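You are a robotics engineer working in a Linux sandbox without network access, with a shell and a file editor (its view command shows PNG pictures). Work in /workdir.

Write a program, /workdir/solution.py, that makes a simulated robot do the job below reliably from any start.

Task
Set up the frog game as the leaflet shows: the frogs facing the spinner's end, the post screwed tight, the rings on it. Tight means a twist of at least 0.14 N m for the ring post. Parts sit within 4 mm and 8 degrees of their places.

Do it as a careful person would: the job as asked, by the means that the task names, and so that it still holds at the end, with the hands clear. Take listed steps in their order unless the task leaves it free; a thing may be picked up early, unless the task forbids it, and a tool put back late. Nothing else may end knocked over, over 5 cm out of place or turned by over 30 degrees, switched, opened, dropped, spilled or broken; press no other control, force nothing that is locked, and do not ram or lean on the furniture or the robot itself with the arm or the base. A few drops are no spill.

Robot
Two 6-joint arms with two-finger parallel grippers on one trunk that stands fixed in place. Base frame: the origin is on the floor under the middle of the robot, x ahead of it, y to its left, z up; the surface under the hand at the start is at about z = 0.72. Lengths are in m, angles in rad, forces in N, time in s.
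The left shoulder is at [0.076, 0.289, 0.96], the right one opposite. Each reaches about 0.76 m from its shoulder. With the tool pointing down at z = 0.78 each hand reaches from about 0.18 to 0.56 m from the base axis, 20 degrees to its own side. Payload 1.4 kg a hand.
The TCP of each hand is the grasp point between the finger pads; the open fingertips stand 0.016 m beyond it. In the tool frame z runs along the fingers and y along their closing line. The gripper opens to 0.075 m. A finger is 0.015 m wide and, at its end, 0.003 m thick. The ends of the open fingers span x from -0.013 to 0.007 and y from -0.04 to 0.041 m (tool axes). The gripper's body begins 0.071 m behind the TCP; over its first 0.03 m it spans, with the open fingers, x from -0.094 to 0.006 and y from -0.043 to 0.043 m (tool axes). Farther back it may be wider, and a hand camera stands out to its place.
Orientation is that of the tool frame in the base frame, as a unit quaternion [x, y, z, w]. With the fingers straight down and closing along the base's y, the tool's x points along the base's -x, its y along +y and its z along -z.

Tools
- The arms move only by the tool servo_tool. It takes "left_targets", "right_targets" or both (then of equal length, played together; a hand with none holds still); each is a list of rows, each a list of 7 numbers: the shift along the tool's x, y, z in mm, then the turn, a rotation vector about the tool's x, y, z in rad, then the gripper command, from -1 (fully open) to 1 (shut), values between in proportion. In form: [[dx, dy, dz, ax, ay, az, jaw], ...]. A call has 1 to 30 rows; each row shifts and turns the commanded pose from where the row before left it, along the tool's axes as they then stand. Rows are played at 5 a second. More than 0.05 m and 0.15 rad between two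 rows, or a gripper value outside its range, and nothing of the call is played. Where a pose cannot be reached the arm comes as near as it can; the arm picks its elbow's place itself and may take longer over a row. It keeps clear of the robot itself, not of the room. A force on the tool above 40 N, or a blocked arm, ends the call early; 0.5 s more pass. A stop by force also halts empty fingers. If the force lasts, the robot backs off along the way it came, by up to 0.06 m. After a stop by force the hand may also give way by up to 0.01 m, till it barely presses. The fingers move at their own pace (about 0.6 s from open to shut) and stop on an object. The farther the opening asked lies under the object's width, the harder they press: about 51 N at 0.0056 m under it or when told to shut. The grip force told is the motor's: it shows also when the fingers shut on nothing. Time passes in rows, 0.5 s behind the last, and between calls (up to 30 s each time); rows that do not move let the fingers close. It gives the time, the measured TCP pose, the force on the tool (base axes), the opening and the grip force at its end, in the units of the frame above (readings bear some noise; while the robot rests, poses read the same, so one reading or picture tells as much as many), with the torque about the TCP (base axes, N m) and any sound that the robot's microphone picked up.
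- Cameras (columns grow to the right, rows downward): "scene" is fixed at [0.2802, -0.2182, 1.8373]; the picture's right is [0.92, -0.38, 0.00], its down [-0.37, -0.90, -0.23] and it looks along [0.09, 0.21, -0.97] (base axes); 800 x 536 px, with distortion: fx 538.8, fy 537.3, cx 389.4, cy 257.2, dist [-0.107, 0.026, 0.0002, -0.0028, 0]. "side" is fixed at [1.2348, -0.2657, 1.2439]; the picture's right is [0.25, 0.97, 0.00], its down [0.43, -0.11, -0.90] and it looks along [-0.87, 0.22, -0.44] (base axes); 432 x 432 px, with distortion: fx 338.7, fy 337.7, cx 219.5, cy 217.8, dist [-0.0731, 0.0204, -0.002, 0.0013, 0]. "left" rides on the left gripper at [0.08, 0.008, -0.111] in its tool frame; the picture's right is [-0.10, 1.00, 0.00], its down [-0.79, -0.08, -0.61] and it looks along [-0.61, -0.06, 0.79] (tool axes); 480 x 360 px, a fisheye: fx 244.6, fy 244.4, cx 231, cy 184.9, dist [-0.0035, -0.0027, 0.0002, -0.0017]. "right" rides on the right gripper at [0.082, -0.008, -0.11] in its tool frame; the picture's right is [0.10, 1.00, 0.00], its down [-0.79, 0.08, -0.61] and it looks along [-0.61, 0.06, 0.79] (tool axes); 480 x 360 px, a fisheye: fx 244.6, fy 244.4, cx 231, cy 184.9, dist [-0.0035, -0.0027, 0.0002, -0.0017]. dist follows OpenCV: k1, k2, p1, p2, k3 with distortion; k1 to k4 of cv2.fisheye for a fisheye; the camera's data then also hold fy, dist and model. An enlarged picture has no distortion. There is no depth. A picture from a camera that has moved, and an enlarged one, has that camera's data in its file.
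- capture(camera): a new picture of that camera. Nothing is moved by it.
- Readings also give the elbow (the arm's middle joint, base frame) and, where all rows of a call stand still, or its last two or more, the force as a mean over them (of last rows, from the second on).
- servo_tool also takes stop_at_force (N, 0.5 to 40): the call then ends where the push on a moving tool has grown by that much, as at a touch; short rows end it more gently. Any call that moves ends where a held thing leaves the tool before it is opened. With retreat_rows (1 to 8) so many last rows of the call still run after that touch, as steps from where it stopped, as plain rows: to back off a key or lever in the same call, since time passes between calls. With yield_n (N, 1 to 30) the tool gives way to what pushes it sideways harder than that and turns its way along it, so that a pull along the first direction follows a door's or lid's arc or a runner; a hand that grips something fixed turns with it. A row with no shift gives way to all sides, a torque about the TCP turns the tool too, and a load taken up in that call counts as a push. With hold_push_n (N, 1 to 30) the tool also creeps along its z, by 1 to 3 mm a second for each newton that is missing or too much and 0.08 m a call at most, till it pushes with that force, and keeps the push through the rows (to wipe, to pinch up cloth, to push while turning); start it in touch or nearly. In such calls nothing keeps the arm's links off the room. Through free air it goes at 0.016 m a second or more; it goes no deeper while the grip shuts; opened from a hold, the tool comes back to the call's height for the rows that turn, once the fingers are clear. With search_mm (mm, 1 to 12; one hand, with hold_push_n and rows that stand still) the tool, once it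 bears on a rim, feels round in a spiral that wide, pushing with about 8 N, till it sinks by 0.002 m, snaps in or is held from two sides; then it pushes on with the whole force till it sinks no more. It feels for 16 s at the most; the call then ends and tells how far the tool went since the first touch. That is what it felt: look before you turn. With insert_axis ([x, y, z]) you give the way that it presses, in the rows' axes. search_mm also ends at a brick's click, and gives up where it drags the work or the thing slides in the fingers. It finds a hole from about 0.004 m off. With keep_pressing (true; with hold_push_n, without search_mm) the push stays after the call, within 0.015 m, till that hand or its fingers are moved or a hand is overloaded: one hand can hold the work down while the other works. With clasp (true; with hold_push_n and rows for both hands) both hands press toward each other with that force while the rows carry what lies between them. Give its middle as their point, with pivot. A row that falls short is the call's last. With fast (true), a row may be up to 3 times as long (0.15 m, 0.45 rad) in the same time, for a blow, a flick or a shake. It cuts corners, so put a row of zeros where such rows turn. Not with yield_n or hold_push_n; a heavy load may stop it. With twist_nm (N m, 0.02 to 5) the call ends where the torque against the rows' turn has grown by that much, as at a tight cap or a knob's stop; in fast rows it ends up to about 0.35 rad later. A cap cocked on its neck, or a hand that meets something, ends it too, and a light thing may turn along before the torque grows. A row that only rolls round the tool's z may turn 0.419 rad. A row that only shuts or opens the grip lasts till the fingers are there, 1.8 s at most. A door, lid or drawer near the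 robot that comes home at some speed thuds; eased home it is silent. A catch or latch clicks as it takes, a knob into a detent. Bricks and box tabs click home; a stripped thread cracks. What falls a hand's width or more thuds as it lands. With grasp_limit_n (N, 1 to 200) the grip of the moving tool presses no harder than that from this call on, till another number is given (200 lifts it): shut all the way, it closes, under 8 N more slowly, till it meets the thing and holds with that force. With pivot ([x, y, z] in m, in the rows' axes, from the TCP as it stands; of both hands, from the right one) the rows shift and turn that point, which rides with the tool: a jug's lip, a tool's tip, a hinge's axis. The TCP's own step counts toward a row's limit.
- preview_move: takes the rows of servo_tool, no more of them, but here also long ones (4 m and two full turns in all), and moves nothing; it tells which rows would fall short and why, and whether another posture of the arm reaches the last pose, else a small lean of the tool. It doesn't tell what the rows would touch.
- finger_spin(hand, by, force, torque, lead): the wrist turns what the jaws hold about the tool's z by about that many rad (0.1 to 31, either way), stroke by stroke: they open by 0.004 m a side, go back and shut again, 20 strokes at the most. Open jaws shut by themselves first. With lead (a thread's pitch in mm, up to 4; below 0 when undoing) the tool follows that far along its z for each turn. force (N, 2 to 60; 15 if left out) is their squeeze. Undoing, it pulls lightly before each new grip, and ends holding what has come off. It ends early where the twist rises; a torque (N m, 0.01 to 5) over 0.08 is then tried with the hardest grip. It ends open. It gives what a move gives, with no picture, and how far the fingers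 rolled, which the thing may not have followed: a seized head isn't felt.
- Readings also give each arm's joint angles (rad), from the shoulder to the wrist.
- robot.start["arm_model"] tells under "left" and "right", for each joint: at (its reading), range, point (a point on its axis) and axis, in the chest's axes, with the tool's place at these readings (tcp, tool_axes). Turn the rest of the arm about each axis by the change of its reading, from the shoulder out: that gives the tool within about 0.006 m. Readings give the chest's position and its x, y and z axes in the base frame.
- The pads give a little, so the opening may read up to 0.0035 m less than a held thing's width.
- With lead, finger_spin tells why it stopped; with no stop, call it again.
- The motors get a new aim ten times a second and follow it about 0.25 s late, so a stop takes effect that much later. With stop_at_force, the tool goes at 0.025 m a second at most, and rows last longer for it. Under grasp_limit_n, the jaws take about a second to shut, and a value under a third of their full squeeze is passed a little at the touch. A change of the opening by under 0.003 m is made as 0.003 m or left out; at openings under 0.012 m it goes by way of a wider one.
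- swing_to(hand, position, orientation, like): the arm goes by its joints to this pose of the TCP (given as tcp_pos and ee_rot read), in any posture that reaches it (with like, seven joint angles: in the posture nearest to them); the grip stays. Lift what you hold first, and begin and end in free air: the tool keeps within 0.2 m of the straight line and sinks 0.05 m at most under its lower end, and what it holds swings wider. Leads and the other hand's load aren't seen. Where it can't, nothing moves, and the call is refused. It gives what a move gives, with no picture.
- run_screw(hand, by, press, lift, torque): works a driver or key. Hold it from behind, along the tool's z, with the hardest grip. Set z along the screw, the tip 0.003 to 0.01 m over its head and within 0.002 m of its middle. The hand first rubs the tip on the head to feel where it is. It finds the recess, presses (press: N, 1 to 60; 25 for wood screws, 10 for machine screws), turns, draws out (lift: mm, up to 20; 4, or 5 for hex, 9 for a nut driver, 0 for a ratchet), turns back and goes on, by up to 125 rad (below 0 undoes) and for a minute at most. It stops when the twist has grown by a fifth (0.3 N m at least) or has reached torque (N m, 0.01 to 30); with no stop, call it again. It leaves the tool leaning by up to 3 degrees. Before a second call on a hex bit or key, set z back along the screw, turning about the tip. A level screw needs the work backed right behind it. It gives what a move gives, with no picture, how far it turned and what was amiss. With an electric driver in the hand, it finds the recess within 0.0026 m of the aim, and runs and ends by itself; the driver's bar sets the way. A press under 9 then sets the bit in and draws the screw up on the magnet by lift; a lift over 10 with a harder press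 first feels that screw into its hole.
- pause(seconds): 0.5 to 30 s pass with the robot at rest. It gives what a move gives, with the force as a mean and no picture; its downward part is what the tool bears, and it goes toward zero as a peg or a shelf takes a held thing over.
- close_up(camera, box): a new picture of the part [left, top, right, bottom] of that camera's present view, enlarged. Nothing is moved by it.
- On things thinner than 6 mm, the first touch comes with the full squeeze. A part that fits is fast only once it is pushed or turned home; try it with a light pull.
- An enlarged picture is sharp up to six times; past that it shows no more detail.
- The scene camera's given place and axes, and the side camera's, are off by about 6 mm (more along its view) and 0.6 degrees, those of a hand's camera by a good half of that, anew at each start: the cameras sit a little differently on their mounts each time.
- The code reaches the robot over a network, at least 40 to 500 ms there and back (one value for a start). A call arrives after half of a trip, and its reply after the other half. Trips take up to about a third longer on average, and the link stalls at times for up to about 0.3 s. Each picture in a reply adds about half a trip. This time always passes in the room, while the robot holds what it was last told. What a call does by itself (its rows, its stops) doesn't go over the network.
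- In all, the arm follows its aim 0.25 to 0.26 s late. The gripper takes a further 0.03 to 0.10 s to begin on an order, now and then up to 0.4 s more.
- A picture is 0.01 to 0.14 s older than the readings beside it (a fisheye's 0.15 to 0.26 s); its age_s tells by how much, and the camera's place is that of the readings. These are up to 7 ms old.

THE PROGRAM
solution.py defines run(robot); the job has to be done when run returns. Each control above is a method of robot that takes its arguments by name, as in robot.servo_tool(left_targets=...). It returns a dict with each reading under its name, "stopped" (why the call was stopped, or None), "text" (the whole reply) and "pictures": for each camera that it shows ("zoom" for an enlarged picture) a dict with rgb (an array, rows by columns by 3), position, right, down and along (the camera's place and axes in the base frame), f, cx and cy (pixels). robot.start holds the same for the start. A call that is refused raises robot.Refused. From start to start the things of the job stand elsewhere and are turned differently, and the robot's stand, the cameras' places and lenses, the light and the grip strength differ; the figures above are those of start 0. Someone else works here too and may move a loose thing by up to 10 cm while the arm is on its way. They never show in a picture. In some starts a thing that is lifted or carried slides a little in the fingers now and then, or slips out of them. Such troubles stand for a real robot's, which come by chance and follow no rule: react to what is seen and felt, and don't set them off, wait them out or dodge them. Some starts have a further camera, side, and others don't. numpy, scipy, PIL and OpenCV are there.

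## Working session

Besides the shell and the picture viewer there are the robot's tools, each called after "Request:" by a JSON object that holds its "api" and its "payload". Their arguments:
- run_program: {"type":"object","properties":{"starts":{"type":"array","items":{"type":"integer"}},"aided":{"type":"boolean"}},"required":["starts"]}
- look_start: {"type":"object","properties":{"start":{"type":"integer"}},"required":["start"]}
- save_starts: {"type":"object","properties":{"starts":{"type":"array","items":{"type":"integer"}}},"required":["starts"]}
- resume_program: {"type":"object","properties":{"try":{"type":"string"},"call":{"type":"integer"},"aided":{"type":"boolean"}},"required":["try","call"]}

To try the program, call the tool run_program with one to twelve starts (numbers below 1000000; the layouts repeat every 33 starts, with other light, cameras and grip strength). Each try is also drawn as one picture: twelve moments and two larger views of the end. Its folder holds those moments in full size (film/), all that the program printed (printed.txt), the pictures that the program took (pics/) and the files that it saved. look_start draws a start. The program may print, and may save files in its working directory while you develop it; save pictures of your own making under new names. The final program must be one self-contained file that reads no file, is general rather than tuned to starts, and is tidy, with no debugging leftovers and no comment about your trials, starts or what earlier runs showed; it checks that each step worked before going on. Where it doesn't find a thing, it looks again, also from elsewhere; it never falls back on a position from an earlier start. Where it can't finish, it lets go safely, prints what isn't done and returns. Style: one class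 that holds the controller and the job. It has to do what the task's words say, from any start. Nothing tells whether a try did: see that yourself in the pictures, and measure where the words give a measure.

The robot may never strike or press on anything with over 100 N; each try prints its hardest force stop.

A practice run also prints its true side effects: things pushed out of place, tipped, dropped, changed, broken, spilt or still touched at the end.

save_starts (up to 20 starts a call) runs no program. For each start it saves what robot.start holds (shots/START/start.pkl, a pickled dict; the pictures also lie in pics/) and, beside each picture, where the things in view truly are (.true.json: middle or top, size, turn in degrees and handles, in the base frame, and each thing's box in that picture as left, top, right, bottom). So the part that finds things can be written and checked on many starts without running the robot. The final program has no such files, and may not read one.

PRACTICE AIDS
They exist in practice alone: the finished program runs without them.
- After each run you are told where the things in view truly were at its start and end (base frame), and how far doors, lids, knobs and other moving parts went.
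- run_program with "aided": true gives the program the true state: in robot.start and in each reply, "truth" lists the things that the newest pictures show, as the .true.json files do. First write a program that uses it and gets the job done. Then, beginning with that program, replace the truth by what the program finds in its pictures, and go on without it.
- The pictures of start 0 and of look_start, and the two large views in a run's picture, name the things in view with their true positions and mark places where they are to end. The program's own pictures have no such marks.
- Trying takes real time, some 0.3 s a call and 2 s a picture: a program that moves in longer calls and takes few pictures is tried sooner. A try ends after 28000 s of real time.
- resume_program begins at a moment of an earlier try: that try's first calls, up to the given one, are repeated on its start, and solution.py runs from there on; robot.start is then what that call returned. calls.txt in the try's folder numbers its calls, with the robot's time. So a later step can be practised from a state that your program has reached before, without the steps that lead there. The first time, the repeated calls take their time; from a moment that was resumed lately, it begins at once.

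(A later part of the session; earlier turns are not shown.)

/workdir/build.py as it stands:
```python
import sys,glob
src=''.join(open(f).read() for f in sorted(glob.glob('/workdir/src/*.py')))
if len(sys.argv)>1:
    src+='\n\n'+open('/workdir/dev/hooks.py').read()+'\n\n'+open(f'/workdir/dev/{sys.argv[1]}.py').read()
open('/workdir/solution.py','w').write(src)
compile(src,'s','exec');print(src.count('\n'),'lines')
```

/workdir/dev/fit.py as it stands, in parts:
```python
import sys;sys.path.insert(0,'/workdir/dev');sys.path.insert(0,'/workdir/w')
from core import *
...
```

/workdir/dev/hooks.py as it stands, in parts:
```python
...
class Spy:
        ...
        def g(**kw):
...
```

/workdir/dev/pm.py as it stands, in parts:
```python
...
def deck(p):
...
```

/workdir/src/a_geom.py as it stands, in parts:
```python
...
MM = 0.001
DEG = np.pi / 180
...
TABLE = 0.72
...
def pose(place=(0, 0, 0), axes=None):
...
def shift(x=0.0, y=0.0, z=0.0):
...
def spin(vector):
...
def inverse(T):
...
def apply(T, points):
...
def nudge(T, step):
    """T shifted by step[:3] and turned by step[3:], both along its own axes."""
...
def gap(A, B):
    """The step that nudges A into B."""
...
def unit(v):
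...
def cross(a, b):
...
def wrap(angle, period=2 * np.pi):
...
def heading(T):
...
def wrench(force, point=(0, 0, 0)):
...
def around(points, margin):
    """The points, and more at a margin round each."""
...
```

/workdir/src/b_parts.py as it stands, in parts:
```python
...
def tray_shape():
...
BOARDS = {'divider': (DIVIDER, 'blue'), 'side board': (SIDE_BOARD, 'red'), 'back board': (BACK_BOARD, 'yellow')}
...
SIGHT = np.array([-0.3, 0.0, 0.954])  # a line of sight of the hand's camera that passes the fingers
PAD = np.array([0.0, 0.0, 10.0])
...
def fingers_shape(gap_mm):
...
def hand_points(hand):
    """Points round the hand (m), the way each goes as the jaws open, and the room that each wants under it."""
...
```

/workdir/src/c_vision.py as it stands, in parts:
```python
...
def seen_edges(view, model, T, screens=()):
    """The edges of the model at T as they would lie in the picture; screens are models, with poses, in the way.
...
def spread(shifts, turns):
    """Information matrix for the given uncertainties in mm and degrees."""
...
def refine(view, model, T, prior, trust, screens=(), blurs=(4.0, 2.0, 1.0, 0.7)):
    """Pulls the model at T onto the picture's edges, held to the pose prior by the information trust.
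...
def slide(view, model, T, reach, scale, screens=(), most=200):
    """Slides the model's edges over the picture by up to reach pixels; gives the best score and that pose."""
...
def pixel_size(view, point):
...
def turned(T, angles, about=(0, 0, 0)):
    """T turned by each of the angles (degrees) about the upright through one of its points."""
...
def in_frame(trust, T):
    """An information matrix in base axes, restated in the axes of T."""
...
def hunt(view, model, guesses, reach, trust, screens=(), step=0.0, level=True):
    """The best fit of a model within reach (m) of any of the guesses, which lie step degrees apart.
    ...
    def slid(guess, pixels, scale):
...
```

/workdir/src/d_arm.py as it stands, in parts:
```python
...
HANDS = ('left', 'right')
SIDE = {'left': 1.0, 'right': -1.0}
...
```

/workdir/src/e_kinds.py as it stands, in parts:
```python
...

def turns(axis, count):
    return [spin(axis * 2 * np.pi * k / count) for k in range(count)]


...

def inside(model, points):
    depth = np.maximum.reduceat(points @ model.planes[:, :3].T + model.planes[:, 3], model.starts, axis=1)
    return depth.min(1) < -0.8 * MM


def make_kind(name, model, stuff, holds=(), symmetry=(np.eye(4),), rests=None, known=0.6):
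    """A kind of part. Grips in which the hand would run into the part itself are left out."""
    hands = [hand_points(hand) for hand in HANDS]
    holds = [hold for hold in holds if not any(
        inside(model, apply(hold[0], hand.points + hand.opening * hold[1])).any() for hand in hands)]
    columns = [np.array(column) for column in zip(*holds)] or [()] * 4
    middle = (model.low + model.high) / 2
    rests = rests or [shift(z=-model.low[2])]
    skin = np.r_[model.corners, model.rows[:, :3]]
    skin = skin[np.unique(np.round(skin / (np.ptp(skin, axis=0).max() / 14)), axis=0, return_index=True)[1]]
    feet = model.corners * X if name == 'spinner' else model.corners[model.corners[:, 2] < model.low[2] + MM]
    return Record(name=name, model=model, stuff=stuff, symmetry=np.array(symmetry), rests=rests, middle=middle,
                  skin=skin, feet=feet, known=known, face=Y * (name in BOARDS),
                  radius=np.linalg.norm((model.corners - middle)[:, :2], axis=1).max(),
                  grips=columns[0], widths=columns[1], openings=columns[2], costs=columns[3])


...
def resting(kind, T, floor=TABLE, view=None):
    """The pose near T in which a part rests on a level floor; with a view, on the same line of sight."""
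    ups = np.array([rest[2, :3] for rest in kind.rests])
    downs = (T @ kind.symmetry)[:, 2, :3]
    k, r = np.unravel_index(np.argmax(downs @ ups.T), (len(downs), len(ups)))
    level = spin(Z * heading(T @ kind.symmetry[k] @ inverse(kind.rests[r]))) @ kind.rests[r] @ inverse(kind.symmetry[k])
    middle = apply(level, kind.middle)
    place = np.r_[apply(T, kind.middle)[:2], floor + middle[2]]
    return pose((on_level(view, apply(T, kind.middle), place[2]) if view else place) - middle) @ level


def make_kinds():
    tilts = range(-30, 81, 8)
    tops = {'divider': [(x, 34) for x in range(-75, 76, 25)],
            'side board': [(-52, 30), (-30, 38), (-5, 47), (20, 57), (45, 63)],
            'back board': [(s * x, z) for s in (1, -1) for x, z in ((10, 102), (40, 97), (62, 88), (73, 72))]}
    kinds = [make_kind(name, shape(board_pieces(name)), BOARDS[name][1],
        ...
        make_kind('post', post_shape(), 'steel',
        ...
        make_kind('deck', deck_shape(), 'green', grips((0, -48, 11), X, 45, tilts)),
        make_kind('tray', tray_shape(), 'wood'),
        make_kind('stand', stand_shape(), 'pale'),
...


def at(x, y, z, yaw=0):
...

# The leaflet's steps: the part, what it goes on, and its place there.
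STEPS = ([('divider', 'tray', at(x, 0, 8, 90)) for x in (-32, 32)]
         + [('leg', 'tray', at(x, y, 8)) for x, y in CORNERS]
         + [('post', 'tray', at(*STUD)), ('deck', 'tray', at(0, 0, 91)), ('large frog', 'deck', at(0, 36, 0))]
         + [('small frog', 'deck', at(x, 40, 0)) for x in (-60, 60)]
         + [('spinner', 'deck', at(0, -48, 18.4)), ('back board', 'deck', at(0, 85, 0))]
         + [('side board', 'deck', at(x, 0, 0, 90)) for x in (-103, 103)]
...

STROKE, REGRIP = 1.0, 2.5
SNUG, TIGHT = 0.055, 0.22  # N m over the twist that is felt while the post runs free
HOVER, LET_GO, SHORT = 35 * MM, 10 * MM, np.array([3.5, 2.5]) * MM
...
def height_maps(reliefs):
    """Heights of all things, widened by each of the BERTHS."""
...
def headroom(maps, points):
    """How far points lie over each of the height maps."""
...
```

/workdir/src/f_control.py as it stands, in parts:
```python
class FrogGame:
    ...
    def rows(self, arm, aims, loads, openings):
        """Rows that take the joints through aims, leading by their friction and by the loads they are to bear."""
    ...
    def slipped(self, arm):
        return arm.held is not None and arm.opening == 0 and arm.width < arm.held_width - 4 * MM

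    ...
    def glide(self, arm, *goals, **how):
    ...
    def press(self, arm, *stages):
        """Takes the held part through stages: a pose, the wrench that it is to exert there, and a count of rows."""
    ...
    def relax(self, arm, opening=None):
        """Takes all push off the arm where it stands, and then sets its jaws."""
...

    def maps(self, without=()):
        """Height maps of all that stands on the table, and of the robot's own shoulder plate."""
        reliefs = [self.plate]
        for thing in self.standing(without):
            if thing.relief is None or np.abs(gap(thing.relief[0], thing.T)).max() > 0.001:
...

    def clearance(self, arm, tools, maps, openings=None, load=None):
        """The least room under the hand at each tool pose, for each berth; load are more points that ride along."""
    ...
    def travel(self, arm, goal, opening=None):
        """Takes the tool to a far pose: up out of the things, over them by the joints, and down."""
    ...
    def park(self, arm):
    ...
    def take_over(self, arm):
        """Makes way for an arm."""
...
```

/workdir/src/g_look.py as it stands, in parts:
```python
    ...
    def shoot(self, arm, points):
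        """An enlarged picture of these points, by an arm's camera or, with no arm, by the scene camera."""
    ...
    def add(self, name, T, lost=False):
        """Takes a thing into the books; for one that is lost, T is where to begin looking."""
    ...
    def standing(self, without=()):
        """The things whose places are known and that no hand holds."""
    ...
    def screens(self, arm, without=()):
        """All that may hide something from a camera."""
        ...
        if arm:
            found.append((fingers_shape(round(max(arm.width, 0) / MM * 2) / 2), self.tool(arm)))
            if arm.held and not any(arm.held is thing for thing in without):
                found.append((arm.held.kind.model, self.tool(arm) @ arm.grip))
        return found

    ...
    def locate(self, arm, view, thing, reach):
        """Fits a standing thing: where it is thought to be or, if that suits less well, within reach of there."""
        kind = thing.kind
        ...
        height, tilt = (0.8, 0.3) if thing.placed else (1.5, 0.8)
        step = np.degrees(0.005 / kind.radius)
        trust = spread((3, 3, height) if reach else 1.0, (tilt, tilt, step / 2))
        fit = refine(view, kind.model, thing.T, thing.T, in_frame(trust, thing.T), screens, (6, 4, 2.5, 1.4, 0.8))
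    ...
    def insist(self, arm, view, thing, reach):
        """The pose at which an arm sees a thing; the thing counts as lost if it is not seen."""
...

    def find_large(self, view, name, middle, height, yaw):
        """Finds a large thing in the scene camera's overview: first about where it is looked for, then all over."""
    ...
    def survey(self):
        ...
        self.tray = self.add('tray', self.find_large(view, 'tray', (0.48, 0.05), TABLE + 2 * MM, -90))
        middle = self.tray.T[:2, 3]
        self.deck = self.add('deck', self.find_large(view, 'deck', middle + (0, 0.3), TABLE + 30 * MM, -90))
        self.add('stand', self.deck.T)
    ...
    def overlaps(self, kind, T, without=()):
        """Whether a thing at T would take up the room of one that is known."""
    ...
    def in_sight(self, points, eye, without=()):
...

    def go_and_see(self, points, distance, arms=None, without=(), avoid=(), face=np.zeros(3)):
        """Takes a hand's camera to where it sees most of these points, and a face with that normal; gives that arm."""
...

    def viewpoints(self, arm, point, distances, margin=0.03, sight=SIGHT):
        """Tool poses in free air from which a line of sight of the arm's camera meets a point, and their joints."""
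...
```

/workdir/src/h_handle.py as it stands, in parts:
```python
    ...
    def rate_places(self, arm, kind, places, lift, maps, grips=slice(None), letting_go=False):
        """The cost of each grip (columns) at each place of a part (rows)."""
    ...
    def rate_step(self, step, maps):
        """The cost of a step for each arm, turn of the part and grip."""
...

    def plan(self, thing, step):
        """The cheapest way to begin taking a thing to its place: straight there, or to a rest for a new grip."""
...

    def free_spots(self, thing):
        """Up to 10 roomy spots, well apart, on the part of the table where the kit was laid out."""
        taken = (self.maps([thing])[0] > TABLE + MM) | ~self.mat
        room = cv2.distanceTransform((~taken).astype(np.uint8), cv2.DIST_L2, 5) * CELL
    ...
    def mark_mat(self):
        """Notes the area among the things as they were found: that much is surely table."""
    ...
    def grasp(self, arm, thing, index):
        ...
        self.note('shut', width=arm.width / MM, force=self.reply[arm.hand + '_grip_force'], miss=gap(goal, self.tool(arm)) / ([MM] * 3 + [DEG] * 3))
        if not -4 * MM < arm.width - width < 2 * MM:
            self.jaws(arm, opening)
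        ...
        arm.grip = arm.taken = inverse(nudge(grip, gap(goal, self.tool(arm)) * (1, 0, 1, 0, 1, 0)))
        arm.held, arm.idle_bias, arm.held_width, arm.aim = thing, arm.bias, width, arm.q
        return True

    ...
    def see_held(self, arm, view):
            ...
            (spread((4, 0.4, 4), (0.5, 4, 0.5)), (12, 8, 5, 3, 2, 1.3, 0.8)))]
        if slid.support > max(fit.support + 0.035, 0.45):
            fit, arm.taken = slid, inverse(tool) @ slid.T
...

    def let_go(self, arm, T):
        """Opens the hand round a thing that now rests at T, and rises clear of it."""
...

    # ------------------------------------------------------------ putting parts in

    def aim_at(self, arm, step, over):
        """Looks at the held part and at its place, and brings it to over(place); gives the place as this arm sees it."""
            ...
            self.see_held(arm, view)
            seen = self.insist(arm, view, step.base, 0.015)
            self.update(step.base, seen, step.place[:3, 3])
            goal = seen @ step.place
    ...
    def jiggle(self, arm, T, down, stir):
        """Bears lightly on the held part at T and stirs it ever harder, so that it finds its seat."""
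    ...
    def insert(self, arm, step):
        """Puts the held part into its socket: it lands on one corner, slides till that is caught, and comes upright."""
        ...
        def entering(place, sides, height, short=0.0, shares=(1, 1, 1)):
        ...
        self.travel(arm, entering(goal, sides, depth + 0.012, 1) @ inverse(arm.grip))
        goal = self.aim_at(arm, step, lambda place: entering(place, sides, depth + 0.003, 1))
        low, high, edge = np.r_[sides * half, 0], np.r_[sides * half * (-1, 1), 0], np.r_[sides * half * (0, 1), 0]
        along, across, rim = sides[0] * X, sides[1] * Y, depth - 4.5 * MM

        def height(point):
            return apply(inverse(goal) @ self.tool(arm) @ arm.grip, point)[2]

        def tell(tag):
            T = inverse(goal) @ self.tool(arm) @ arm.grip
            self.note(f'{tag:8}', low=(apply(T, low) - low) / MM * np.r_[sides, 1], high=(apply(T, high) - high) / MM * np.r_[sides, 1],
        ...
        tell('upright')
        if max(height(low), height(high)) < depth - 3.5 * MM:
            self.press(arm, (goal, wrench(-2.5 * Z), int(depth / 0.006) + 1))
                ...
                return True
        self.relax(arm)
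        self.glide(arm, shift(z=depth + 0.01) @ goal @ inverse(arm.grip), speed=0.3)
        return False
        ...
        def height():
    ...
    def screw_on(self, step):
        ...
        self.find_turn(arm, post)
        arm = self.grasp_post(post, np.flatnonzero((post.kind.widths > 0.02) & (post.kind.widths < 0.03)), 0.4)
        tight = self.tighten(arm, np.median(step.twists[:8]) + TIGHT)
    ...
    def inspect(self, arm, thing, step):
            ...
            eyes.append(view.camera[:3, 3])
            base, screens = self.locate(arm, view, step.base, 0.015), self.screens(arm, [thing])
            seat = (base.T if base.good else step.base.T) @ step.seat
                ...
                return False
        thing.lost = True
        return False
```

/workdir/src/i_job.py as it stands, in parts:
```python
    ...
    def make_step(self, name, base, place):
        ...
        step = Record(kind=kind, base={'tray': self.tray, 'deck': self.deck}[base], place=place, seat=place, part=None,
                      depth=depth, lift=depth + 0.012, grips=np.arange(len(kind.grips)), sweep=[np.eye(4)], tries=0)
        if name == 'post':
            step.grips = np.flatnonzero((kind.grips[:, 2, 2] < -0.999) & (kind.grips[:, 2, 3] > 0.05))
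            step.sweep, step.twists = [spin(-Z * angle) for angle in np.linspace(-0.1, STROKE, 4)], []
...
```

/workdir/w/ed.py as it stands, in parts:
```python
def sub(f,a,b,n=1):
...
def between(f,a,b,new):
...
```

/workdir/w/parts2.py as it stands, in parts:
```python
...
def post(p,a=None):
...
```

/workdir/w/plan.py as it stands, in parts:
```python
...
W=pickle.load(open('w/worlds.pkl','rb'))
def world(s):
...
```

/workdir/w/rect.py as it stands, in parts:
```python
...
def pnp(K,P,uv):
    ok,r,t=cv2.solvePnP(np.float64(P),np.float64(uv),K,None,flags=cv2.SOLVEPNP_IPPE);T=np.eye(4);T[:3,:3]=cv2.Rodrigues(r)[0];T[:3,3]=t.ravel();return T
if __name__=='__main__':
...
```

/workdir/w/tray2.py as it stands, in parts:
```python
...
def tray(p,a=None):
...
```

View /tmp/m.png

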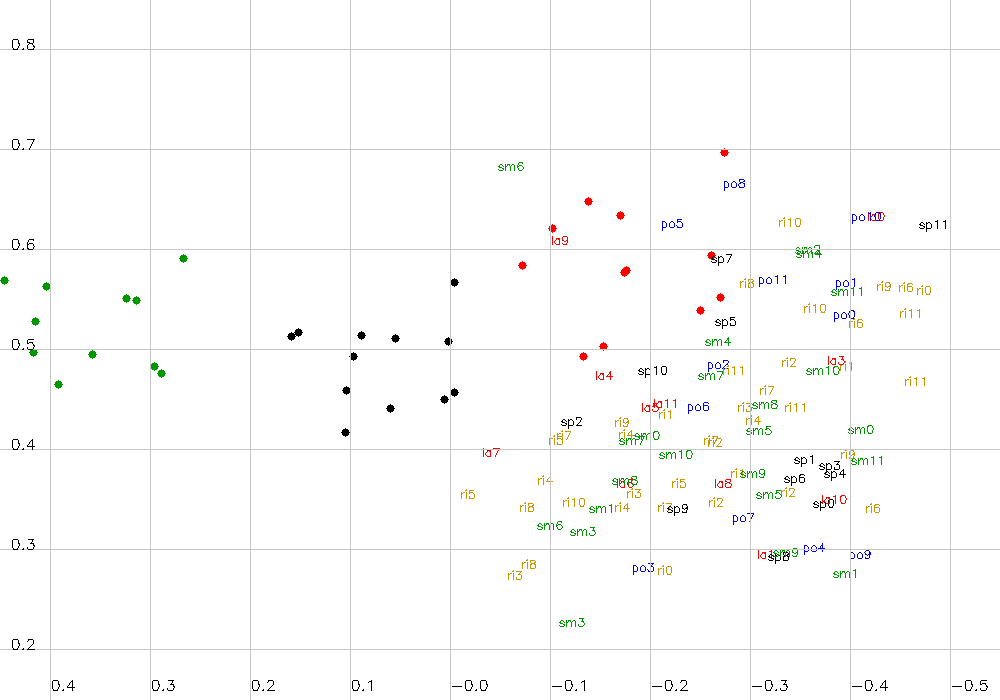

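```bash
cd /workdir && cp -r src old/src_038 && cat w/ed.py && cat > /tmp/e1.py <<'E'
import sys;sys.path.insert(0,'/workdir/w')
from ed import *
H='src/h_handle.py';G='src/g_look.py'
# boards: no large slide from the edge-on view
sub(H,"""        if slid.support > max(fit.support + 0.035, 0.45):""","""        if slid.support > max(fit.support + 0.035, 0.45) and not kind.face.any():""")
sub(H,"""    def let_go(self, arm, T):""",'''    def watch(self, arm, step, goal):
        """Has the other arm see how a board sits in this hand, whose own camera sees it only edge-on."""
        kind, tool = arm.held.kind, self.tool(arm)
        T = tool @ arm.grip
        other = self.go_and_see(apply(T, kind.skin), 0.28, [other for other in self.arms if other is not arm],
                                face=T[:3, :3] @ kind.face, beside=apply(tool, arm.body.points))
        if other:
            view = self.shoot(other, around(apply(goal, kind.model.corners), 0.05))
            self.park(other)
            T = self.see_base(other, view, step.base) @ step.place @ inverse(goal) @ T
            pad = apply(inverse(arm.grip), PAD * MM)
            guesses = [T @ pose(pad) @ spin(Y * angle * DEG) @ pose(-pad) for angle in range(-16, 17, 4)]
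            fits = [refine(view, kind.model, slide(view, kind.model, U, 0.012 / pixel_size(view, U[:3, 3]), 3)[1], U,
                           spread((15, 0.5, 15), (0.5, 8, 0.5)), (), (6, 4, 2.5, 1.4, 0.8)) for U in guesses]
            fit = max(fits, key=lambda fit: fit.support)
            self.note('watch', view, kind.model, fit, off=gap(T, fit.T) / ([MM] * 3 + [DEG] * 3))
            if fit.support > 0.5:
                arm.grip = arm.taken = nudge(arm.grip, gap(T, fit.T) * (1, 0, 1, 0, 1, 0))

    def let_go(self, arm, T):''')
sub(H,"seen = self.insist(arm, view, step.base, 0.015)\n","seen = self.see_base(arm, view, step.base)\n")
sub(H,"""        goal = self.aim_at(arm, step, lambda place: entering(place, sides, depth + 0.003, 1))
""","""        if step.tries > 1 and kind.face.any():
            self.watch(arm, step, self.aim_at(arm, step, lambda place: entering(place, sides, depth + 0.015, 1)))
        goal = self.aim_at(arm, step, lambda place: entering(place, sides, depth + 0.003, 1))
""")
sub(H,"""        def height(point):
            return apply(inverse(goal) @ self.tool(arm) @ arm.grip, point)[2]

        def tell(tag):
            T = inv""","""        def within(height):
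            miss = apply(inverse(goal) @ self.tool(arm) @ arm.grip, [low, high]) - [low, high]
            return miss[:, 2].max() < height and np.abs(miss[:, 1]).max() < 5 * MM

        def tell(tag):
            T = inv""")
between(H,"        if max(height(low), height(high)) < depth - 3.5 * MM:","        self.relax(arm)\n        self.glide(arm, shift(z=depth + 0.01)","""        if within(depth - 3.5 * MM):
            self.press(arm, (goal, wrench(-2.5 * Z), int(depth / 0.006) + 1))
            tell('home')
            if not within(min(0.4 * depth, 4 * MM)):
                self.jiggle(arm, goal, 2.5, (1.3, 1.3))
                tell('jiggled')
            if within(min(0.4 * depth, 6 * MM)):
                return True
""")
between(H,"            base, screens = self.locate(arm, view, step.base, 0.015)","        thing.lost = True\n        return False","""            seat, screens = self.see_base(arm, view, step.base, sure=False) @ step.seat, self.screens(arm, [thing])
            seats = [seat @ S for S in turns(X, 24)[:6 if kind.name == 'spinner' else 1]]
            home = max((refine(view, kind.model, T, T, in_frame(spread((1.5, 1.5, 0.8), (0.5, 0.5, 1)), T), screens,
                               (6, 4, 2.5, 1.4, 0.8)) for T in seats), key=lambda fit: fit.support)
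            guesses = [shift(z=share * step.depth) @ home.T for share in (0.5, 1, -1)[:3 if kind.name == 'ring' else 2]]
            other = max((hunt(view, kind.model, [T], 0.01, spread(3, 4), screens, level=False) for T in guesses),
                        key=lambda fit: fit.support)
            fit = other if other.support > home.support + 0.04 else home
            off = np.abs(apply(fit.T, kind.feet) - apply(seat, kind.feet)).max(0)
            astray = off[2] > 0.55 * step.depth or off[:2].max() > 6 * MM
            self.note('inspect', view, kind.model, home, screens, off=gap(seat, home.T) / ([MM] * 3 + [DEG] * 3))
            self.note('  other', view, kind.model, other, screens, off=gap(seat, other.T) / ([MM] * 3 + [DEG] * 3), z=off / MM, astray=astray)
            if fit.support > kind.known and not astray:
                return True
            if fit.support > kind.known and again and not self.overlaps(kind, fit.T, [thing]):
                thing.T = fit.T
                return False
""")
sub(G,"        step = np.degrees(0.005 / kind.radius)\n","        step = 1.0 if kind.name == 'ring' else np.degrees(0.005 / kind.radius)\n")
sub(G,"""    def find_large(""",'''    def see_base(self, arm, view, base, sure=True):
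        """The pose at which an arm sees the tray or the deck; the deck stands in for a tray that it hides."""
        shown = base
        if self.deck.placed and len(seen_edges(view, base.kind.model, base.T, self.screens(arm, [base])).uv) < 120:
            shown = self.deck
        if sure:
            return self.insist(arm, view, shown, 0.015) @ inverse(shown.T) @ base.T
        fit = self.locate(arm, view, shown, 0.015)
        return fit.T @ inverse(shown.T) @ base.T if fit.good else base.T

    def find_large(''')
between(G,"    def go_and_see(","    def viewpoints(",'''    def go_and_see(self, points, distance, arms=None, without=(), avoid=(), face=np.zeros(3), beside=None):
        """Takes a hand's camera to where it sees most of these points, and a face with that normal; gives that arm.

        The other arm makes way, unless its hand's points are given as beside: then this one keeps to its own side.
        """
        options = []
        for arm in arms or self.arms:
            tools, joints = self.viewpoints(arm, points.mean(0), (distance, 1.25 * distance))
            sights = tools[:, :3, :3] @ SIGHT
            costs = (0.3 * np.abs(joints - arm.q).max(1) + 3 * (1 + sights[:, 2]) + 0.5 * arm.parked
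                     + 10 * np.maximum(0.5 - np.abs(sights @ face), 0))
            if beside is not None:
                reach = SIDE[arm.hand] * (tools[:, 1, :3] @ arm.body.points.T + tools[:, 1, 3:])
                costs[reach.min(1) < np.max(SIDE[arm.hand] * np.r_[beside, points][:, 1]) + 0.03] = np.inf
            for k in np.argsort(costs)[:min(60, np.isfinite(costs).sum()):2]:
                eye = (tools[k] @ arm.mount)[:3, 3]
                unseen = 1 - self.in_sight(points, eye, without).mean()
                again = sum(np.linalg.norm(eye - old) < 0.08 for old in avoid)
                options.append((costs[k] + 6 * unseen + 3 * again, len(options), arm, tools[k]))
        if options:
            _, _, arm, tool = min(options)
            if beside is None:
                self.take_over(arm)
            self.travel(arm, tool)
            return arm

''')
E
python3 /tmp/e1.py && python3 build.py p3
```

```text
def sub(f,a,b,n=1):
    f='/workdir/src/'+f;s=open(f).read();assert s.count(a)>=1,(f,a);assert n==0 or s.count(a)==n,(f,a,s.count(a));open(f,'w').write(s.replace(a,b))
def between(f,a,b,new):
    f='/workdir/src/'+f;s=open(f).read();i=s.index(a);j=s.index(b,i) if b else len(s);open(f,'w').write(s[:i]+new+s[j:])Traceback (most recent call last):
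  File "/tmp/e1.py", line 5, in <module>
    sub(H,"""        if slid.support > max(fit.support + 0.035, 0.45):""","""        if slid.support > max(fit.support + 0.035, 0.45) and not kind.face.any():""")
    ~~~^^^^^^^^^^^^^^^^^^^^^^^^^^^^^^^^^^^^^^^^^^^^^^^^^^^^^^^^^^^^^^^^^^^^^^^^^^^^^^^^^^^^^^^^^^^^^^^^^^^^^^^^^^^^^^^^^^^^^^^^^^^^^^^^^^^^^^^^^^^^^^^^^^^^^^^^^^^
  File "/workdir/w/ed.py", line 2, in sub
    f='/workdir/src/'+f;s=open(f).read();assert s.count(a)>=1,(f,a);assert n==0 or s.count(a)==n,(f,a,s.count(a));open(f,'w').write(s.replace(a,b))
                          ~~~~^^^
FileNotFoundError: [Errno 2] No such file or directory: '/workdir/src/src/h_handle.py'
```

```bash
cd /workdir && sed -i "s#H='src/h_handle.py';G='src/g_look.py'#H='h_handle.py';G='g_look.py'#" /tmp/e1.py && python3 /tmp/e1.py && cat > /tmp/e2.py <<'E'
import sys;sys.path.insert(0,'/workdir/w')
from ed import *
H='h_handle.py';G='g_look.py'
between(G,"        if arm:\n            found.append((fingers_shape","        return found","""        for one in self.arms if arm else ():
            if one is arm or not one.parked:
                found.append((fingers_shape(round(max(one.width, 0) / MM * 2) / 2), self.tool(one)))
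                if one.held and not any(one.held is thing for thing in without):
                    found.append((one.held.kind.model, self.tool(one) @ one.grip))
""")
sub(H,"            self.park(other)\n","")
between(H,"            guesses = [T @ pose(pad)","    def let_go(","""            guesses = [T @ pose(pad) @ spin(Y * angle * DEG) @ pose(-pad) for angle in range(-16, 17, 4)]
            screens, reach = self.screens(other, [arm.held]), 0.012 / pixel_size(view, T[:3, 3])
            fit = max((refine(view, kind.model, slide(view, kind.model, U, reach, 3, screens)[1], U,
                              spread((15, 0.5, 15), (0.5, 8, 0.5)), screens, (6, 4, 2.5, 1.4, 0.8)) for U in guesses),
                      key=lambda fit: fit.support)
            self.note('watch', view, kind.model, fit, screens, off=gap(T, fit.T) / ([MM] * 3 + [DEG] * 3))
            if fit.support > 0.5:
                arm.grip = arm.taken = nudge(arm.grip, gap(T, fit.T) * (1, 0, 1, 0, 1, 0))
            self.park(other)

""")
E
python3 /tmp/e2.py && python3 build.py p3 && cat > w/stress.py <<'E'
"""random layouts like the observed ones"""
from plan import *
from scipy.spatial import cKDTree
def dense(t):
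    pts=[]
    for h in t.kind.model.hulls:
        c=cv2.convexHull((apply(t.T,h)[:,:2]*1e3).astype(np.float32))[:,0]
        for a,b in zip(c,np.roll(c,1,0)):pts+=list(np.linspace(a,b,int(np.linalg.norm(a-b)/3)+2))
    return np.array(pts)
LOOSE=['large frog','small frog','small frog','post','spinner']+['ring']*4
def random_world(seed):
    rng=np.random.default_rng(seed);s=seed%12
    g.things=[];[g.add(n,T) for n,T in W[s] if n not in LOOSE]
    g.tray=g.things[0];g.deck=g.things[1];g.tray.T=shift(z=0.722-g.tray.T[2,3])@g.tray.T
    c=np.array([rng.uniform(0.41,0.575),rng.uniform(-0.01,0.165)]);d=c-g.tray.T[:2,3]
    for t in g.things:t.T=shift(*d)@t.T
    D=np.concatenate([dense(t) for t in g.things]);maps=g.maps()
    for n in LOOSE:
        k=g.kinds[n]
        while True:
            p=c+[rng.uniform(-0.19,0.2),rng.uniform(-0.48,-0.05)]
            if np.linalg.norm(p-(0.076,-0.289))>0.65 or p[0]<0.22:continue
            T=pose((*p,TABLE))@spin(Z*rng.uniform(0,7))@shift(*-apply(k.rests[0],k.middle)[:2])@k.rests[0]
            t=Record(kind=k,T=T);e=dense(t)
            if cKDTree(D).query(e)[0].min()>21 and headroom(maps,np.r_[p,TABLE+0.001])[0]>0:break
        g.add(n,T);D=np.r_[D,e]
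    g.mark_mat()
if __name__=='__main__':
    for s in eval(sys.argv[1]):
        random_world(s);out=[]
        for t in g.things:
            if t.kind.name in LOOSE:
                maps=g.maps([t])
                c=min((g.rate_places(a,t.kind,[t.T],HOVER,maps)+t.kind.costs).min() for a in g.arms)
                if c>5.5:out.append(f'{t.kind.name} {c:.1f} {(apply(t.T,t.kind.middle)[:2]*1e3).round()}')
        print(s,(g.tray.T[:2,3]*1e3).round(),out,flush=True)
E
time python3 w/stress.py "range(60)"
```

```text
2109 lines
0 [515.  37.] ['post inf [672. -41.]']
1 [494. 156.] ['spinner inf [ 597. -203.]']
2 [453.  42.] []
3 [424.  31.] []
4 [566.  79.] []
5 [543. 131.] ['post inf [ 696. -321.]', 'spinner inf [ 692. -251.]']
6 [499.  50.] []
7 [513. 147.] []
8 [464. 163.] ['ring inf [660. -43.]']
9 [554.  40.] []
10 [568.  26.] ['spinner inf [ 612. -341.]']
11 [431.  77.] []
12 [451. 156.] ['spinner inf [ 623. -213.]']
13 [553. 140.] []
14 [547.  53.] ['spinner inf [ 707. -365.]']
15 [524. 133.] ['spinner inf [ 513. -261.]']
16 [504.  65.] []
17 [549.  18.] []
18 [476. 116.] []
19 [479. 152.] []
20 [456.  71.] []
21 [539.  96.] []
22 [470.  25.] ['small frog inf [666. -89.]']
23 [524. 102.] []
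24 [464.  61.] ['ring inf [654. -35.]']
25 [437. -10.] []
26 [491.  31.] ['post inf [665. -40.]']
27 [525.  45.] []
28 [551. 145.] ['ring inf [ 709. -249.]']
29 [418.  79.] []
30 [449.  65.] ['ring inf [ 630. -274.]']
31 [559.   2.] []
32 [436.  90.] ['spinner inf [ 609. -177.]']
33 [483.  89.] []
34 [411. 143.] ['post inf [228. -56.]']
35 [466.  70.] []
36 [440.  60.] ['spinner inf [593. -34.]']
37 [526. 106.] []
38 [490.  34.] []
39 [493.  84.] []
40 [530. 111.] []
41 [567. 124.] ['spinner inf [ 724. -300.]']
42 [538.  67.] []
43 [518.  -2.] ['small frog inf [ 699. -122.]']
44 [430.  35.] []
45 [505.  82.] ['spinner inf [ 702. -243.]']
46 [559.   4.] []
47 [532. 122.] ['small frog inf [ 719. -351.]', 'spinner inf [ 563. -249.]']
48 [474.  94.] ['spinner inf [637.  -8.]']
49 [470.  94.] []
50 [540. 136.] []
51 [566.  44.] []
52 [512.  90.] []
53 [412. 116.] ['small frog inf [ 604. -144.]']
54 [447.  81.] ['small frog inf [618.   1.]']
55 [547. 142.] []
56 [530.  -7.] ['ring inf [ 698. -240.]']
57 [523.  72.] []
58 [461. 144.] ['ring inf [657. -26.]']
59 [507. 135.] []
real	0m40.149s
user	0m57.740s
sys	0m3.971s
```

```bash
cd /workdir && cat > w/dbg.py <<'E'
from stress import *
def why(t):
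    k=t.kind;maps=g.maps([t]);a=g.arms[1]
    tools=t.T@k.grips
    room=np.minimum(g.joints(a,tools)[1],g.joints(a,shift(z=HOVER)@tools)[1])
    cl=g.clearance(a,tools,maps,k.openings)[0];cl0=g.clearance(a,tools,height_maps([]),k.openings)[0]
    print(k.name,apply(t.T,k.middle)[:2].round(3),'axis',t.T[:3,2].round(2))
    for w in np.unique(k.widths):
        i=np.flatnonzero((k.widths==w)&(room>-0.1)&(tools[:,2,2]<-0.1))
        i=i[np.argsort(-np.minimum(room[i]/20,cl[i]))][:4]
        print(' width',w,[(round(np.degrees(np.arccos(-tools[j,2,2]))),round(room[j],2),round(cl[j]*1e3,1),round(cl0[j]*1e3,1)) for j in i])
if __name__=='__main__':
    world(5);why([t for t in g.things if t.kind.name=='post'][0])
    for s in (0,5,26,34):
        random_world(s);why([t for t in g.things if t.kind.name=='post'][0])
E
python3 w/dbg.py | sed 's/np.float64//g'
```

```text
post [ 0.623 -0.21 ] axis [-0.77  0.63 -0.13]
 width 0.012 [(47, (0.5), (-2.1), (-2.1)), (23, (0.26), (-2.4), (-0.3)), (30, (0.13), (-2.5), (-2.5)), (31, (0.29), (-3.1), (-3.1))]
 width 0.024 [(75, (0.53), (-120.4), (-59.1)), (81, (0.38), (-128.6), (-74.8)), (75, (0.21), (-141.8), (-51.1)), (81, (0.29), (-164.8), (-66.9))]
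 width 0.063 [(60, (0.48), (-23.2), (-23.2)), (45, (0.41), (-32.4), (-0.7)), (75, (0.51), (-64.8), (-64.8)), (31, (0.28), (-70.5), (-0.0))]
post [ 0.672 -0.041] axis [-0.8   0.59 -0.13]
 width 0.012 [(40, (0.11), (-6.1), (-3.4)), (49, (-0.08), (-10.5), (-0.7)), (48, (0.2), (-15.2), (-5.6)), (47, (0.2), (-15.6), (-3.8))]
 width 0.024 [(75, (0.22), (-71.1), (-60.8)), (81, (0.19), (-87.7), (-76.5)), (70, (-0.08), (-104.7), (-71.3))]
 width 0.063 [(45, (0.1), (-32.5), (-2.5)), (60, (0.27), (-72.5), (-25.0)), (75, (0.33), (-116.8), (-66.5))]
post [ 0.696 -0.321] axis [ 0.04 -0.99 -0.13]
 width 0.012 [(30, (0.17), (-1.4), (-1.4)), (31, (0.12), (-2.0), (-2.0)), (32, (0.18), (-2.2), (-2.2)), (35, (-0.01), (-2.8), (-2.8))]
 width 0.024 []
 width 0.063 [(45, (0.25), (-2.5), (-2.5)), (60, (0.4), (-27.1), (-27.1)), (75, (0.46), (-68.6), (-68.6))]
post [ 0.665 -0.04 ] axis [ 0.43  0.89 -0.13]
 width 0.012 [(36, (0.02), (-2.9), (-2.9)), (42, (0.11), (-10.9), (-6.4)), (45, (0.05), (-14.2), (-4.9)), (48, (0.22), (-20.5), (-5.5))]
 width 0.024 []
 width 0.063 [(75, (0.1), (-76.8), (-66.5))]
post [ 0.228 -0.056] axis [-0.93  0.35 -0.13]
 width 0.012 [(36, (0.23), (-2.9), (-2.9)), (44, (0.04), (-3.4), (-3.4)), (45, (-0.06), (-4.9), (-4.9)), (48, (-0.09), (-5.5), (-5.5))]
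 width 0.024 [(75, (-0.0), (-201.2), (-52.9)), (70, (0.32), (-219.6), (-71.3)), (70, (0.3), (-219.6), (-71.3))]
 width 0.063 [(31, (0.28), (-16.8), (-1.8)), (17, (0.52), (-99.7), (-0.7)), (8, (0.64), (-106.8), (0.7)), (17, (0.68), (-116.4), (-0.7))]
```

```bash
cd /workdir && cat > /tmp/e3.py <<'E'
import sys;sys.path.insert(0,'/workdir/w')
from ed import *
H='h_handle.py';G='g_look.py';K='e_kinds.py';C='f_control.py';J='i_job.py'
# rough grips, canonical rests
sub(K,'''def inside(model, points):''','''def rough_grips(model, rest):
    """Pinches from any side at a resting part, which then settles between the pads: good for fetching it only."""
    corners = apply(rest, model.corners) / MM
    middle = (corners.min(0) + corners.max(0)) / 2
    widths = [(S[:3, 0], 2 * np.abs((corners - middle) @ S[:3, 0]).max()) for S in turns(Z, 24)[:12]]
    return [(inverse(rest) @ T, *more) for closing, width in widths if width < 64
            for T, *more in grips(middle, closing, width, range(2, 51, 8), floor=2.5, cost=ROUGH, spare=12)]


def inside(model, points):''')
sub(K,'''def turns(axis, count):''','''ROUGH = 5.0  # the cost of a rough grip, which is above that of all others


def turns(axis, count):''')
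between(K,"    hands = [hand_points(hand) for hand in HANDS]","    columns =","""    hands = [hand_points(hand) for hand in HANDS]
    rests = rests or [shift(z=-model.low[2])]
    holds = [hold for hold in holds if not any(
        inside(model, apply(hold[0], hand.points + hand.opening * hold[1])).any() for hand in hands)]
    if name.endswith(('frog', 'post', 'spinner')):
        holds += rough_grips(model, rests[0])
""")
sub(K,"""    middle = (model.low + model.high) / 2
    rests = rests or [shift(z=-model.low[2])]
""","""    middle = (model.low + model.high) / 2
""")
sub(K,"""@ kind.rests[r] @ inverse(kind.symmetry[k])
""","""@ kind.rests[r]
""")
sub(K,"""        make_kind('tray', tray_shape(), 'wood'),""","""        make_kind('tray', tray_shape(), 'wood',
                  [g for x in (-116, 116) for y in (-48, 0, 48) for g in grips((x, y, 26), X, 8, tilts)]
                  + [g for x in (-66, 0, 66) for g in grips((x, -96, 26), Y, 8, tilts)], rests=[shift(z=2 * MM)]),""")
sub(K,'''def make_kinds():''','''def dragged(T, point, way):
    """Where the tray at T goes when one of its points is dragged some way over the table."""
    for _ in range(4):
        place = apply(T, point)
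        lever = (place - T[:3, 3]) * (1, 1, 0)
        T = pose(place + way / 4) @ spin(np.cross(lever, way / 4) / (lever @ lever + 0.13 ** 2)) @ pose(-place) @ T
    return T


def make_kinds():''')
# maps with ghosts
between(C,"    def maps(self, without=()):","        for thing in self.standing(without):",'''    def maps(self, without=(), more=()):
        """Height maps of all that stands on the table, of the robot's own shoulder plate and of more reliefs."""
        reliefs = [self.plate, *more]
''')
sub(C,"arm.width < arm.held_width - 4 * MM","arm.width < 2 * MM")
between(H,"    def plan(self, thing, step):","    def free_spots(",'''    def rate_picks(self, thing, maps):
        """The cost of taking a thing, for each arm and grip."""
        return np.array([self.rate_places(arm, thing.kind, [thing.T], HOVER, maps)[0] + thing.kind.costs
                         + thing.wear[arm.hand] + 0.3 * arm.parked for arm in self.arms])

    def plan(self, thing, step, clear_of=()):
        """The cheapest way to begin taking a thing to its place: straight there, or to a rest for a new grip.

        With clear_of, some reliefs, it is always to a rest where these are not in the way.
        """
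        kind, maps = thing.kind, self.maps([thing])
        picks, puts = self.rate_picks(thing, maps)[:, None], self.rate_step(step, maps)
        side, way, grip = np.unravel_index(np.argmin(picks + puts), puts.shape)
        best = Record(cost=np.inf if clear_of else (picks + puts).min(), thing=thing, arm=self.arms[side], grip=grip,
                      turn=kind.symmetry[way], rest=None)
        if best.cost > 7 and kind.name not in (*BOARDS, 'deck') and np.isfinite(picks).any():
            rests, table = self.rate_rests(thing, self.maps([thing], clear_of))
            proper = table + np.where(kind.costs < ROUGH, kind.costs, np.inf)
            onward = (proper + puts.min(1, keepdims=True)).min((0, 2))
            for _ in range(2 if len(rests) else 0):
                via = table + onward[:, None] + REGRIP
                if (picks + via).min() < best.cost:
                    side, way, grip = np.unravel_index(np.argmin(picks + via), via.shape)
                    best = Record(cost=(picks + via).min(), thing=thing, arm=self.arms[side], grip=grip, rest=rests[way])
                onward = (proper + via.min(1, keepdims=True)).min((0, 2))
        return best

    def rate_rests(self, thing, maps):
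        """Poses in which a thing could be set down on the table, and their costs for each arm, pose and grip."""
        kind, spots = thing.kind, self.free_spots(thing, maps)
        rests, table = [], []
        for rest in kind.rests:
            tools = rest @ kind.grips
            above = self.clearance(self.arms[0], shift(z=TABLE) @ tools, height_maps([]), kind.openings)[0] > 0
            grips = np.flatnonzero(above & (tools[:, 2, 2] < -0.1) & ((kind.costs < ROUGH) | (rest is kind.rests[0])))
            places = np.array([pose(spot) @ S @ shift(*-apply(rest, kind.middle)[:2]) @ rest
                               for spot in spots for S in turns(Z, 12)]).reshape(-1, 4, 4)
            costs = np.full((2, len(places), len(tools)), np.inf)
            for arm, cost in zip(self.arms, costs if spots else ()):
                cost[:, grips] = self.rate_places(arm, kind, places, HOVER, maps, grips)
            rests.append(places)
            table.append(costs)
        return np.concatenate(rests), np.concatenate(table, 1)

''')
sub(H,"def free_spots(self, thing):","def free_spots(self, thing, maps):")
sub(H,"taken = (self.maps([thing])[0] > TABLE + MM)","taken = (maps[0] > TABLE + MM)")
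sub(H,"        if not -4 * MM < arm.width - width < 2 * MM:","        if not (width - 4 * MM if kind.costs[index] < ROUGH else 4 * MM) < arm.width < width + 2 * MM:")
sub(H,"        arm.held, arm.idle_bias, arm.held_width, arm.aim = thing, arm.bias, width, arm.q\n","        arm.held, arm.idle_bias, arm.held_width, arm.aim, arm.origin = thing, arm.bias, width, arm.q, goal\n")
sub(H,"""    # ------------------------------------------------------------ putting parts in
""",'''    # ------------------------------------------------------------ bringing the tray within reach

    def ease(self, T, picks):
        """How much room the arms' joints have for the hardest of the boards, with the tray at T."""
        rooms = []
        for name, base, place in STEPS:
            if name in BOARDS:
                kind = self.kinds[name]
                goals = shift(z=0.02) @ T @ (DECK if base == 'deck' else np.eye(4)) @ place @ kind.symmetry
                rooms.append(max(self.joints(arm, goals[:, None] @ kind.grips[np.isfinite(costs)])[1].max(initial=-1)
                                 for arm, costs in zip(self.arms, picks[name])))
        return min(*rooms, EASY)

    def plan_drag(self):
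        """The pull at one of its walls that helps the most and leaves the tray near its place; None if none helps."""
        tray, kind, maps = self.tray, self.tray.kind, self.maps([self.tray])
        racked = [thing for thing in self.things if thing.kind.name in BOARDS]
        picks = {thing.kind.name: self.rate_picks(thing, self.maps(racked)) for thing in racked}
        best, grabs = Record(worth=self.ease(tray.T, picks) + 0.03, way=None), self.rate_picks(tray, maps)
        pads = np.round(kind.grips[:, :3] @ np.r_[PAD * MM, 1], 4)
        for point in np.unique(pads, axis=0) if best.worth < EASY else ():
            costs = np.where((pads == point).all(1), grabs, np.inf)
            side, grip = np.unravel_index(np.argmin(costs), costs.shape)
            for length, S in itertools.product((0.016, 0.03, 0.044), turns(Z, 16) if costs.min() < 5 else ()):
                way = length * S[:3, 0]
                places = [dragged(tray.T, point, share * way) for share in (0.3, 0.65, 1)]
                moved = gap(self.home, places[-1])
                if (np.linalg.norm(moved[:2]) > 0.038 or abs(moved[5]) > 20 * DEG or headroom(maps, np.concatenate(
                        [apply(T, kind.model.rows[:, :3]) for T in places]))[1].min() < -MM):
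                    continue
                worth = self.ease(places[-1], picks) - 0.01 * costs.min() - 0.5 * length
                if worth > best.worth and np.isfinite(self.rate_places(self.arms[side], kind, places, HOVER, maps, [grip])).all():
                    best = Record(worth=worth, arm=self.arms[side], grip=grip, point=point, way=way)
        return None if best.way is None else best

    def drag(self, arm, point, way):
        """Slides the held tray by a point of it, pulling just as hard as that takes."""
        start, length = resting(self.tray.kind, self.tool(arm) @ arm.grip), np.linalg.norm(way)
        pull, gone, T = 4 * unit(way), 0.0, start
        while gone < length - MM and np.linalg.norm(pull) < 22:
            goal = dragged(start, point, unit(way) * min(gone + 5 * MM, length + 2 * MM))
            goal = turned(goal, [wrap(heading(T) - heading(goal)) / DEG], point)[0]
            self.press(arm, (goal, wrench(pull @ goal[:3, :3], point), 2))
            T = self.tool(arm) @ arm.grip
            pull = pull + 160 * (apply(goal, point) - apply(T, point)) * (1, 1, 0)
            gone = (apply(T, point) - apply(start, point)) @ unit(way)
            self.note('drag', pull=pull, gone=gone / MM, off=gap(start, T) / ([MM] * 3 + [DEG] * 3))
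        self.press(arm, (resting(self.tray.kind, T), np.zeros(6), 4))
        self.let_go(arm, resting(self.tray.kind, self.tool(arm) @ arm.grip))

    # ------------------------------------------------------------ putting parts in
''')
sub(K,"('deck', 'tray', at(0, 0, 91))","('deck', 'tray', DECK)")
sub(K,"# The leaflet's steps:","DECK = at(0, 0, 91)\n\n# The leaflet's steps:")
sub(K,"STROKE, REGRIP = 1.0, 2.5","STROKE, REGRIP, EASY = 1.0, 2.5, 0.4")
sub(J,"grips=np.arange(len(kind.grips))","grips=np.flatnonzero(kind.costs < ROUGH)")
sub(J,"(kind.grips[:, 2, 2] < -0.999) & (kind.grips[:, 2, 3] > 0.05))","(kind.grips[:, 2, 2] < -0.999) & (kind.grips[:, 2, 3] > 0.05) & (kind.costs < ROUGH))")
sub(H,"np.flatnonzero((post.kind.widths > 0.02) & (post.kind.widths < 0.03))","np.flatnonzero(post.kind.widths == 24 * MM)")
sub(G,"        middle = self.tray.T[:2, 3]\n","        self.home, middle = self.tray.T, self.tray.T[:2, 3]\n")
E
python3 /tmp/e3.py && python3 build.py p3 && cat > w/drag.py <<'E'
from stress import *
def arrange(verbose=True):
    g.home=g.tray.T;txt=''
    racked=[t for t in g.things if t.kind.name in BOARDS]
    picks={t.kind.name:g.rate_picks(t,g.maps(racked)) for t in racked}
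    txt+=f'{g.ease(g.tray.T,picks):.2f}'
    for k in range(4):
        p=g.plan_drag()
        if p is None:break
        g.tray.T=dragged(g.tray.T,p.point,p.way)
        txt+=f" > {p.arm.hand[0]} {(p.point[:2]*1e3).round()} {(p.way[:2]*1e3).round()} {g.ease(g.tray.T,picks):.2f}"
    m=gap(g.home,g.tray.T)
    return txt+f' | {((g.tray.T-g.home)[:2,3]*1e3).round()} {np.degrees(m[5]):.0f}'
if __name__=='__main__':
  for s in range(12):
    world(s);t0=time.time();print(s,(g.tray.T[:2,3]*1e3).round(),arrange(),f'{time.time()-t0:.1f}s',flush=True)
E
python3 w/drag.py
```

```text
2194 lines
0 [457.  -5.] 0.34 > r [ 66. -96.] [-11.  11.] 0.40 | [-8.  5.] -3 4.8s
1 [442.  60.] 0.27 > l [  0. -96.] [-21. -21.] 0.38 | [-21. -14.] 4 3.9s
2 [515.  89.] 0.06 > l [  0. -96.] [-28. -11.] 0.20 | [-28.  -8.] 2 3.5s
3 [417. 104.] 0.18 > l [-66. -96.] [-41. -17.] 0.34 | [-32.  -3.] 8 5.5s
4 [493.  97.] -0.08 > l [-116.   48.] [-21. -21.] 0.23 | [-16. -23.] 3 5.7s
5 [513. 158.] 0.04 > l [ 66. -96.] [-41.  17.] 0.35 > l [ 66. -96.] [-6. 15.] 0.40 | [-36.  12.] -11 5.4s
6 [509.   2.] 0.13 > r [116.   0.] [-16.   0.] 0.28 | [-9. -0.] -4 4.5s
7 [517. 152.] -0.60 > l [  0. -96.] [-21. -21.] -0.14 > l [-66. -96.] [-16.   0.] -0.08 | [-36. -11.] 6 6.6s
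8 [459. 103.] 0.30 > l [  0. -96.] [-21.  21.] 0.40 | [-21.  14.] -4 2.9s
9 [450.   5.] 0.35 > r [ 66. -96.] [-15.   6.] 0.40 | [-12.   1.] -3 2.6s
10 [512.  55.] 0.16 > l [  0. -96.] [-30.   0.] 0.23 | [-30.   0.] 0 3.8s
11 [568.  -5.] -0.44 > r [116.   0.] [-41. -17.] 0.22 | [-23. -18.] -9 4.5s
```

```bash
cd /workdir && cat > /tmp/e4.py <<'E'
import sys;sys.path.insert(0,'/workdir/w')
from ed import *
H='h_handle.py';G='g_look.py';K='e_kinds.py';C='f_control.py';J='i_job.py'
between(H,"    def ease(self, T, picks):","    def drag(self",'''    def strain(self, T, picks):
        """How hard the boards are to put in with the tray at T, given the cost of each grip at the rack."""
        total = 0.0
        for name, base, place in (step for step in STEPS if step[0] in BOARDS):
            kind, least = self.kinds[name], np.inf
            goals = shift(z=0.025) @ T @ (DECK if base == 'deck' else np.eye(4)) @ place @ kind.symmetry
            for arm, costs in zip(self.arms, picks[name]):
                tools = goals[:, None] @ kind.grips[np.isfinite(costs)]
                room = self.joints(arm, tools)[1]
                least = np.min(costs[np.isfinite(costs)] + 2 * (1 + tools[..., 2, 2]) + 0.2 / np.maximum(room, 0.1)
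                               + 20 * np.maximum(0.1 - room, 0), initial=least)
            total += np.clip(least - EASY, 0, 30)
        return total

    def plan_drag(self):
        """The pull at one of its walls that helps the most and leaves the tray near its place; None if none helps."""
        tray, kind, maps = self.tray, self.tray.kind, self.maps([self.tray])
        racked = [thing for thing in self.things if thing.kind.name in BOARDS]
        picks = {thing.kind.name: self.rate_picks(thing, self.maps(racked)) for thing in racked}
        best, grabs = Record(cost=self.strain(tray.T, picks) - 0.6, way=None), self.rate_picks(tray, maps)
        pads, rim = np.round(kind.grips[:, :3] @ np.r_[PAD * MM, 1], 4), kind.model.rows[:, :3] * (1, 1, 0)
        for point in np.unique(pads, axis=0) if best.cost > 0 else ():
            costs = np.where((pads == point).all(1), grabs, np.inf)
            side, grip = np.unravel_index(np.argmin(costs), costs.shape)
            for S in turns(Z, 24) if costs.min() < 5 else ():
                places = [tray.T]
                for length in np.arange(1, 8) * 0.01:
                    places.append(dragged(places[-1], point, 0.01 * S[:3, 0]))
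                    moved = gap(self.home, places[-1])
                    if (np.linalg.norm(moved[:2]) > 0.038 or abs(moved[5]) > 20 * DEG
                            or headroom(maps, apply(places[-1], rim))[1].min() < -MM):
                        break
                    cost = self.strain(places[-1], picks) + 0.1 * costs.min() + 8 * length
                    if cost < best.cost and np.isfinite(self.rate_places(self.arms[side], kind, places, HOVER, maps, [grip])).all():
                        best = Record(cost=cost, arm=self.arms[side], grip=grip, point=point, way=length * S[:3, 0])
        return None if best.way is None else best

''')
sub(K,"1.0, 2.5, 0.4","1.0, 2.5, 3.8")
sub(K,"    for _ in range(4):\n        place = apply(T, point)","    for _ in range(2):\n        place = apply(T, point)")
sub(K,"way / 4","way / 2",0)
E
python3 /tmp/e4.py && python3 build.py p3 && sed -i 's/g.ease(/g.strain(/g' w/drag.py && python3 w/drag.py
```

```text
2198 lines
0 [457.  -5.] 0.00 | [0. 0.] 0 1.3s
1 [442.  60.] 0.00 | [0. 0.] 0 0.8s
2 [515.  89.] 4.23 > l [ 66. -96.] [-29.  -8.] 0.72 | [-27. -11.] -2 5.1s
3 [417. 104.] 0.37 | [0. 0.] 0 0.4s
4 [493.  97.] 5.43 > l [ 66. -96.] [-21. -21.] 0.38 | [-23. -19.] 1 3.5s
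5 [513. 158.] 3.85 > l [ 66. -96.] [-43.  25.] 0.00 | [-34.   8.] -10 3.7s
6 [509.   2.] 1.23 > r [116.  48.] [-17. -10.] 0.08 | [-8. -7.] -4 2.7s
7 [517. 152.] 21.77 > l [  0. -96.] [-35. -20.] 8.16 | [-35. -13.] 4 4.6s
8 [459. 103.] 0.30 | [0. 0.] 0 0.4s
9 [450.   5.] 0.00 | [0. 0.] 0 0.4s
10 [512.  55.] 1.87 > r [ 66. -96.] [-30.   0.] 0.02 | [-26.  -6.] -4 1.9s
11 [568.  -5.] 13.48 > r [ 66. -96.] [-40.   0.] 1.16 | [-35.  -8.] -5 4.1s
```

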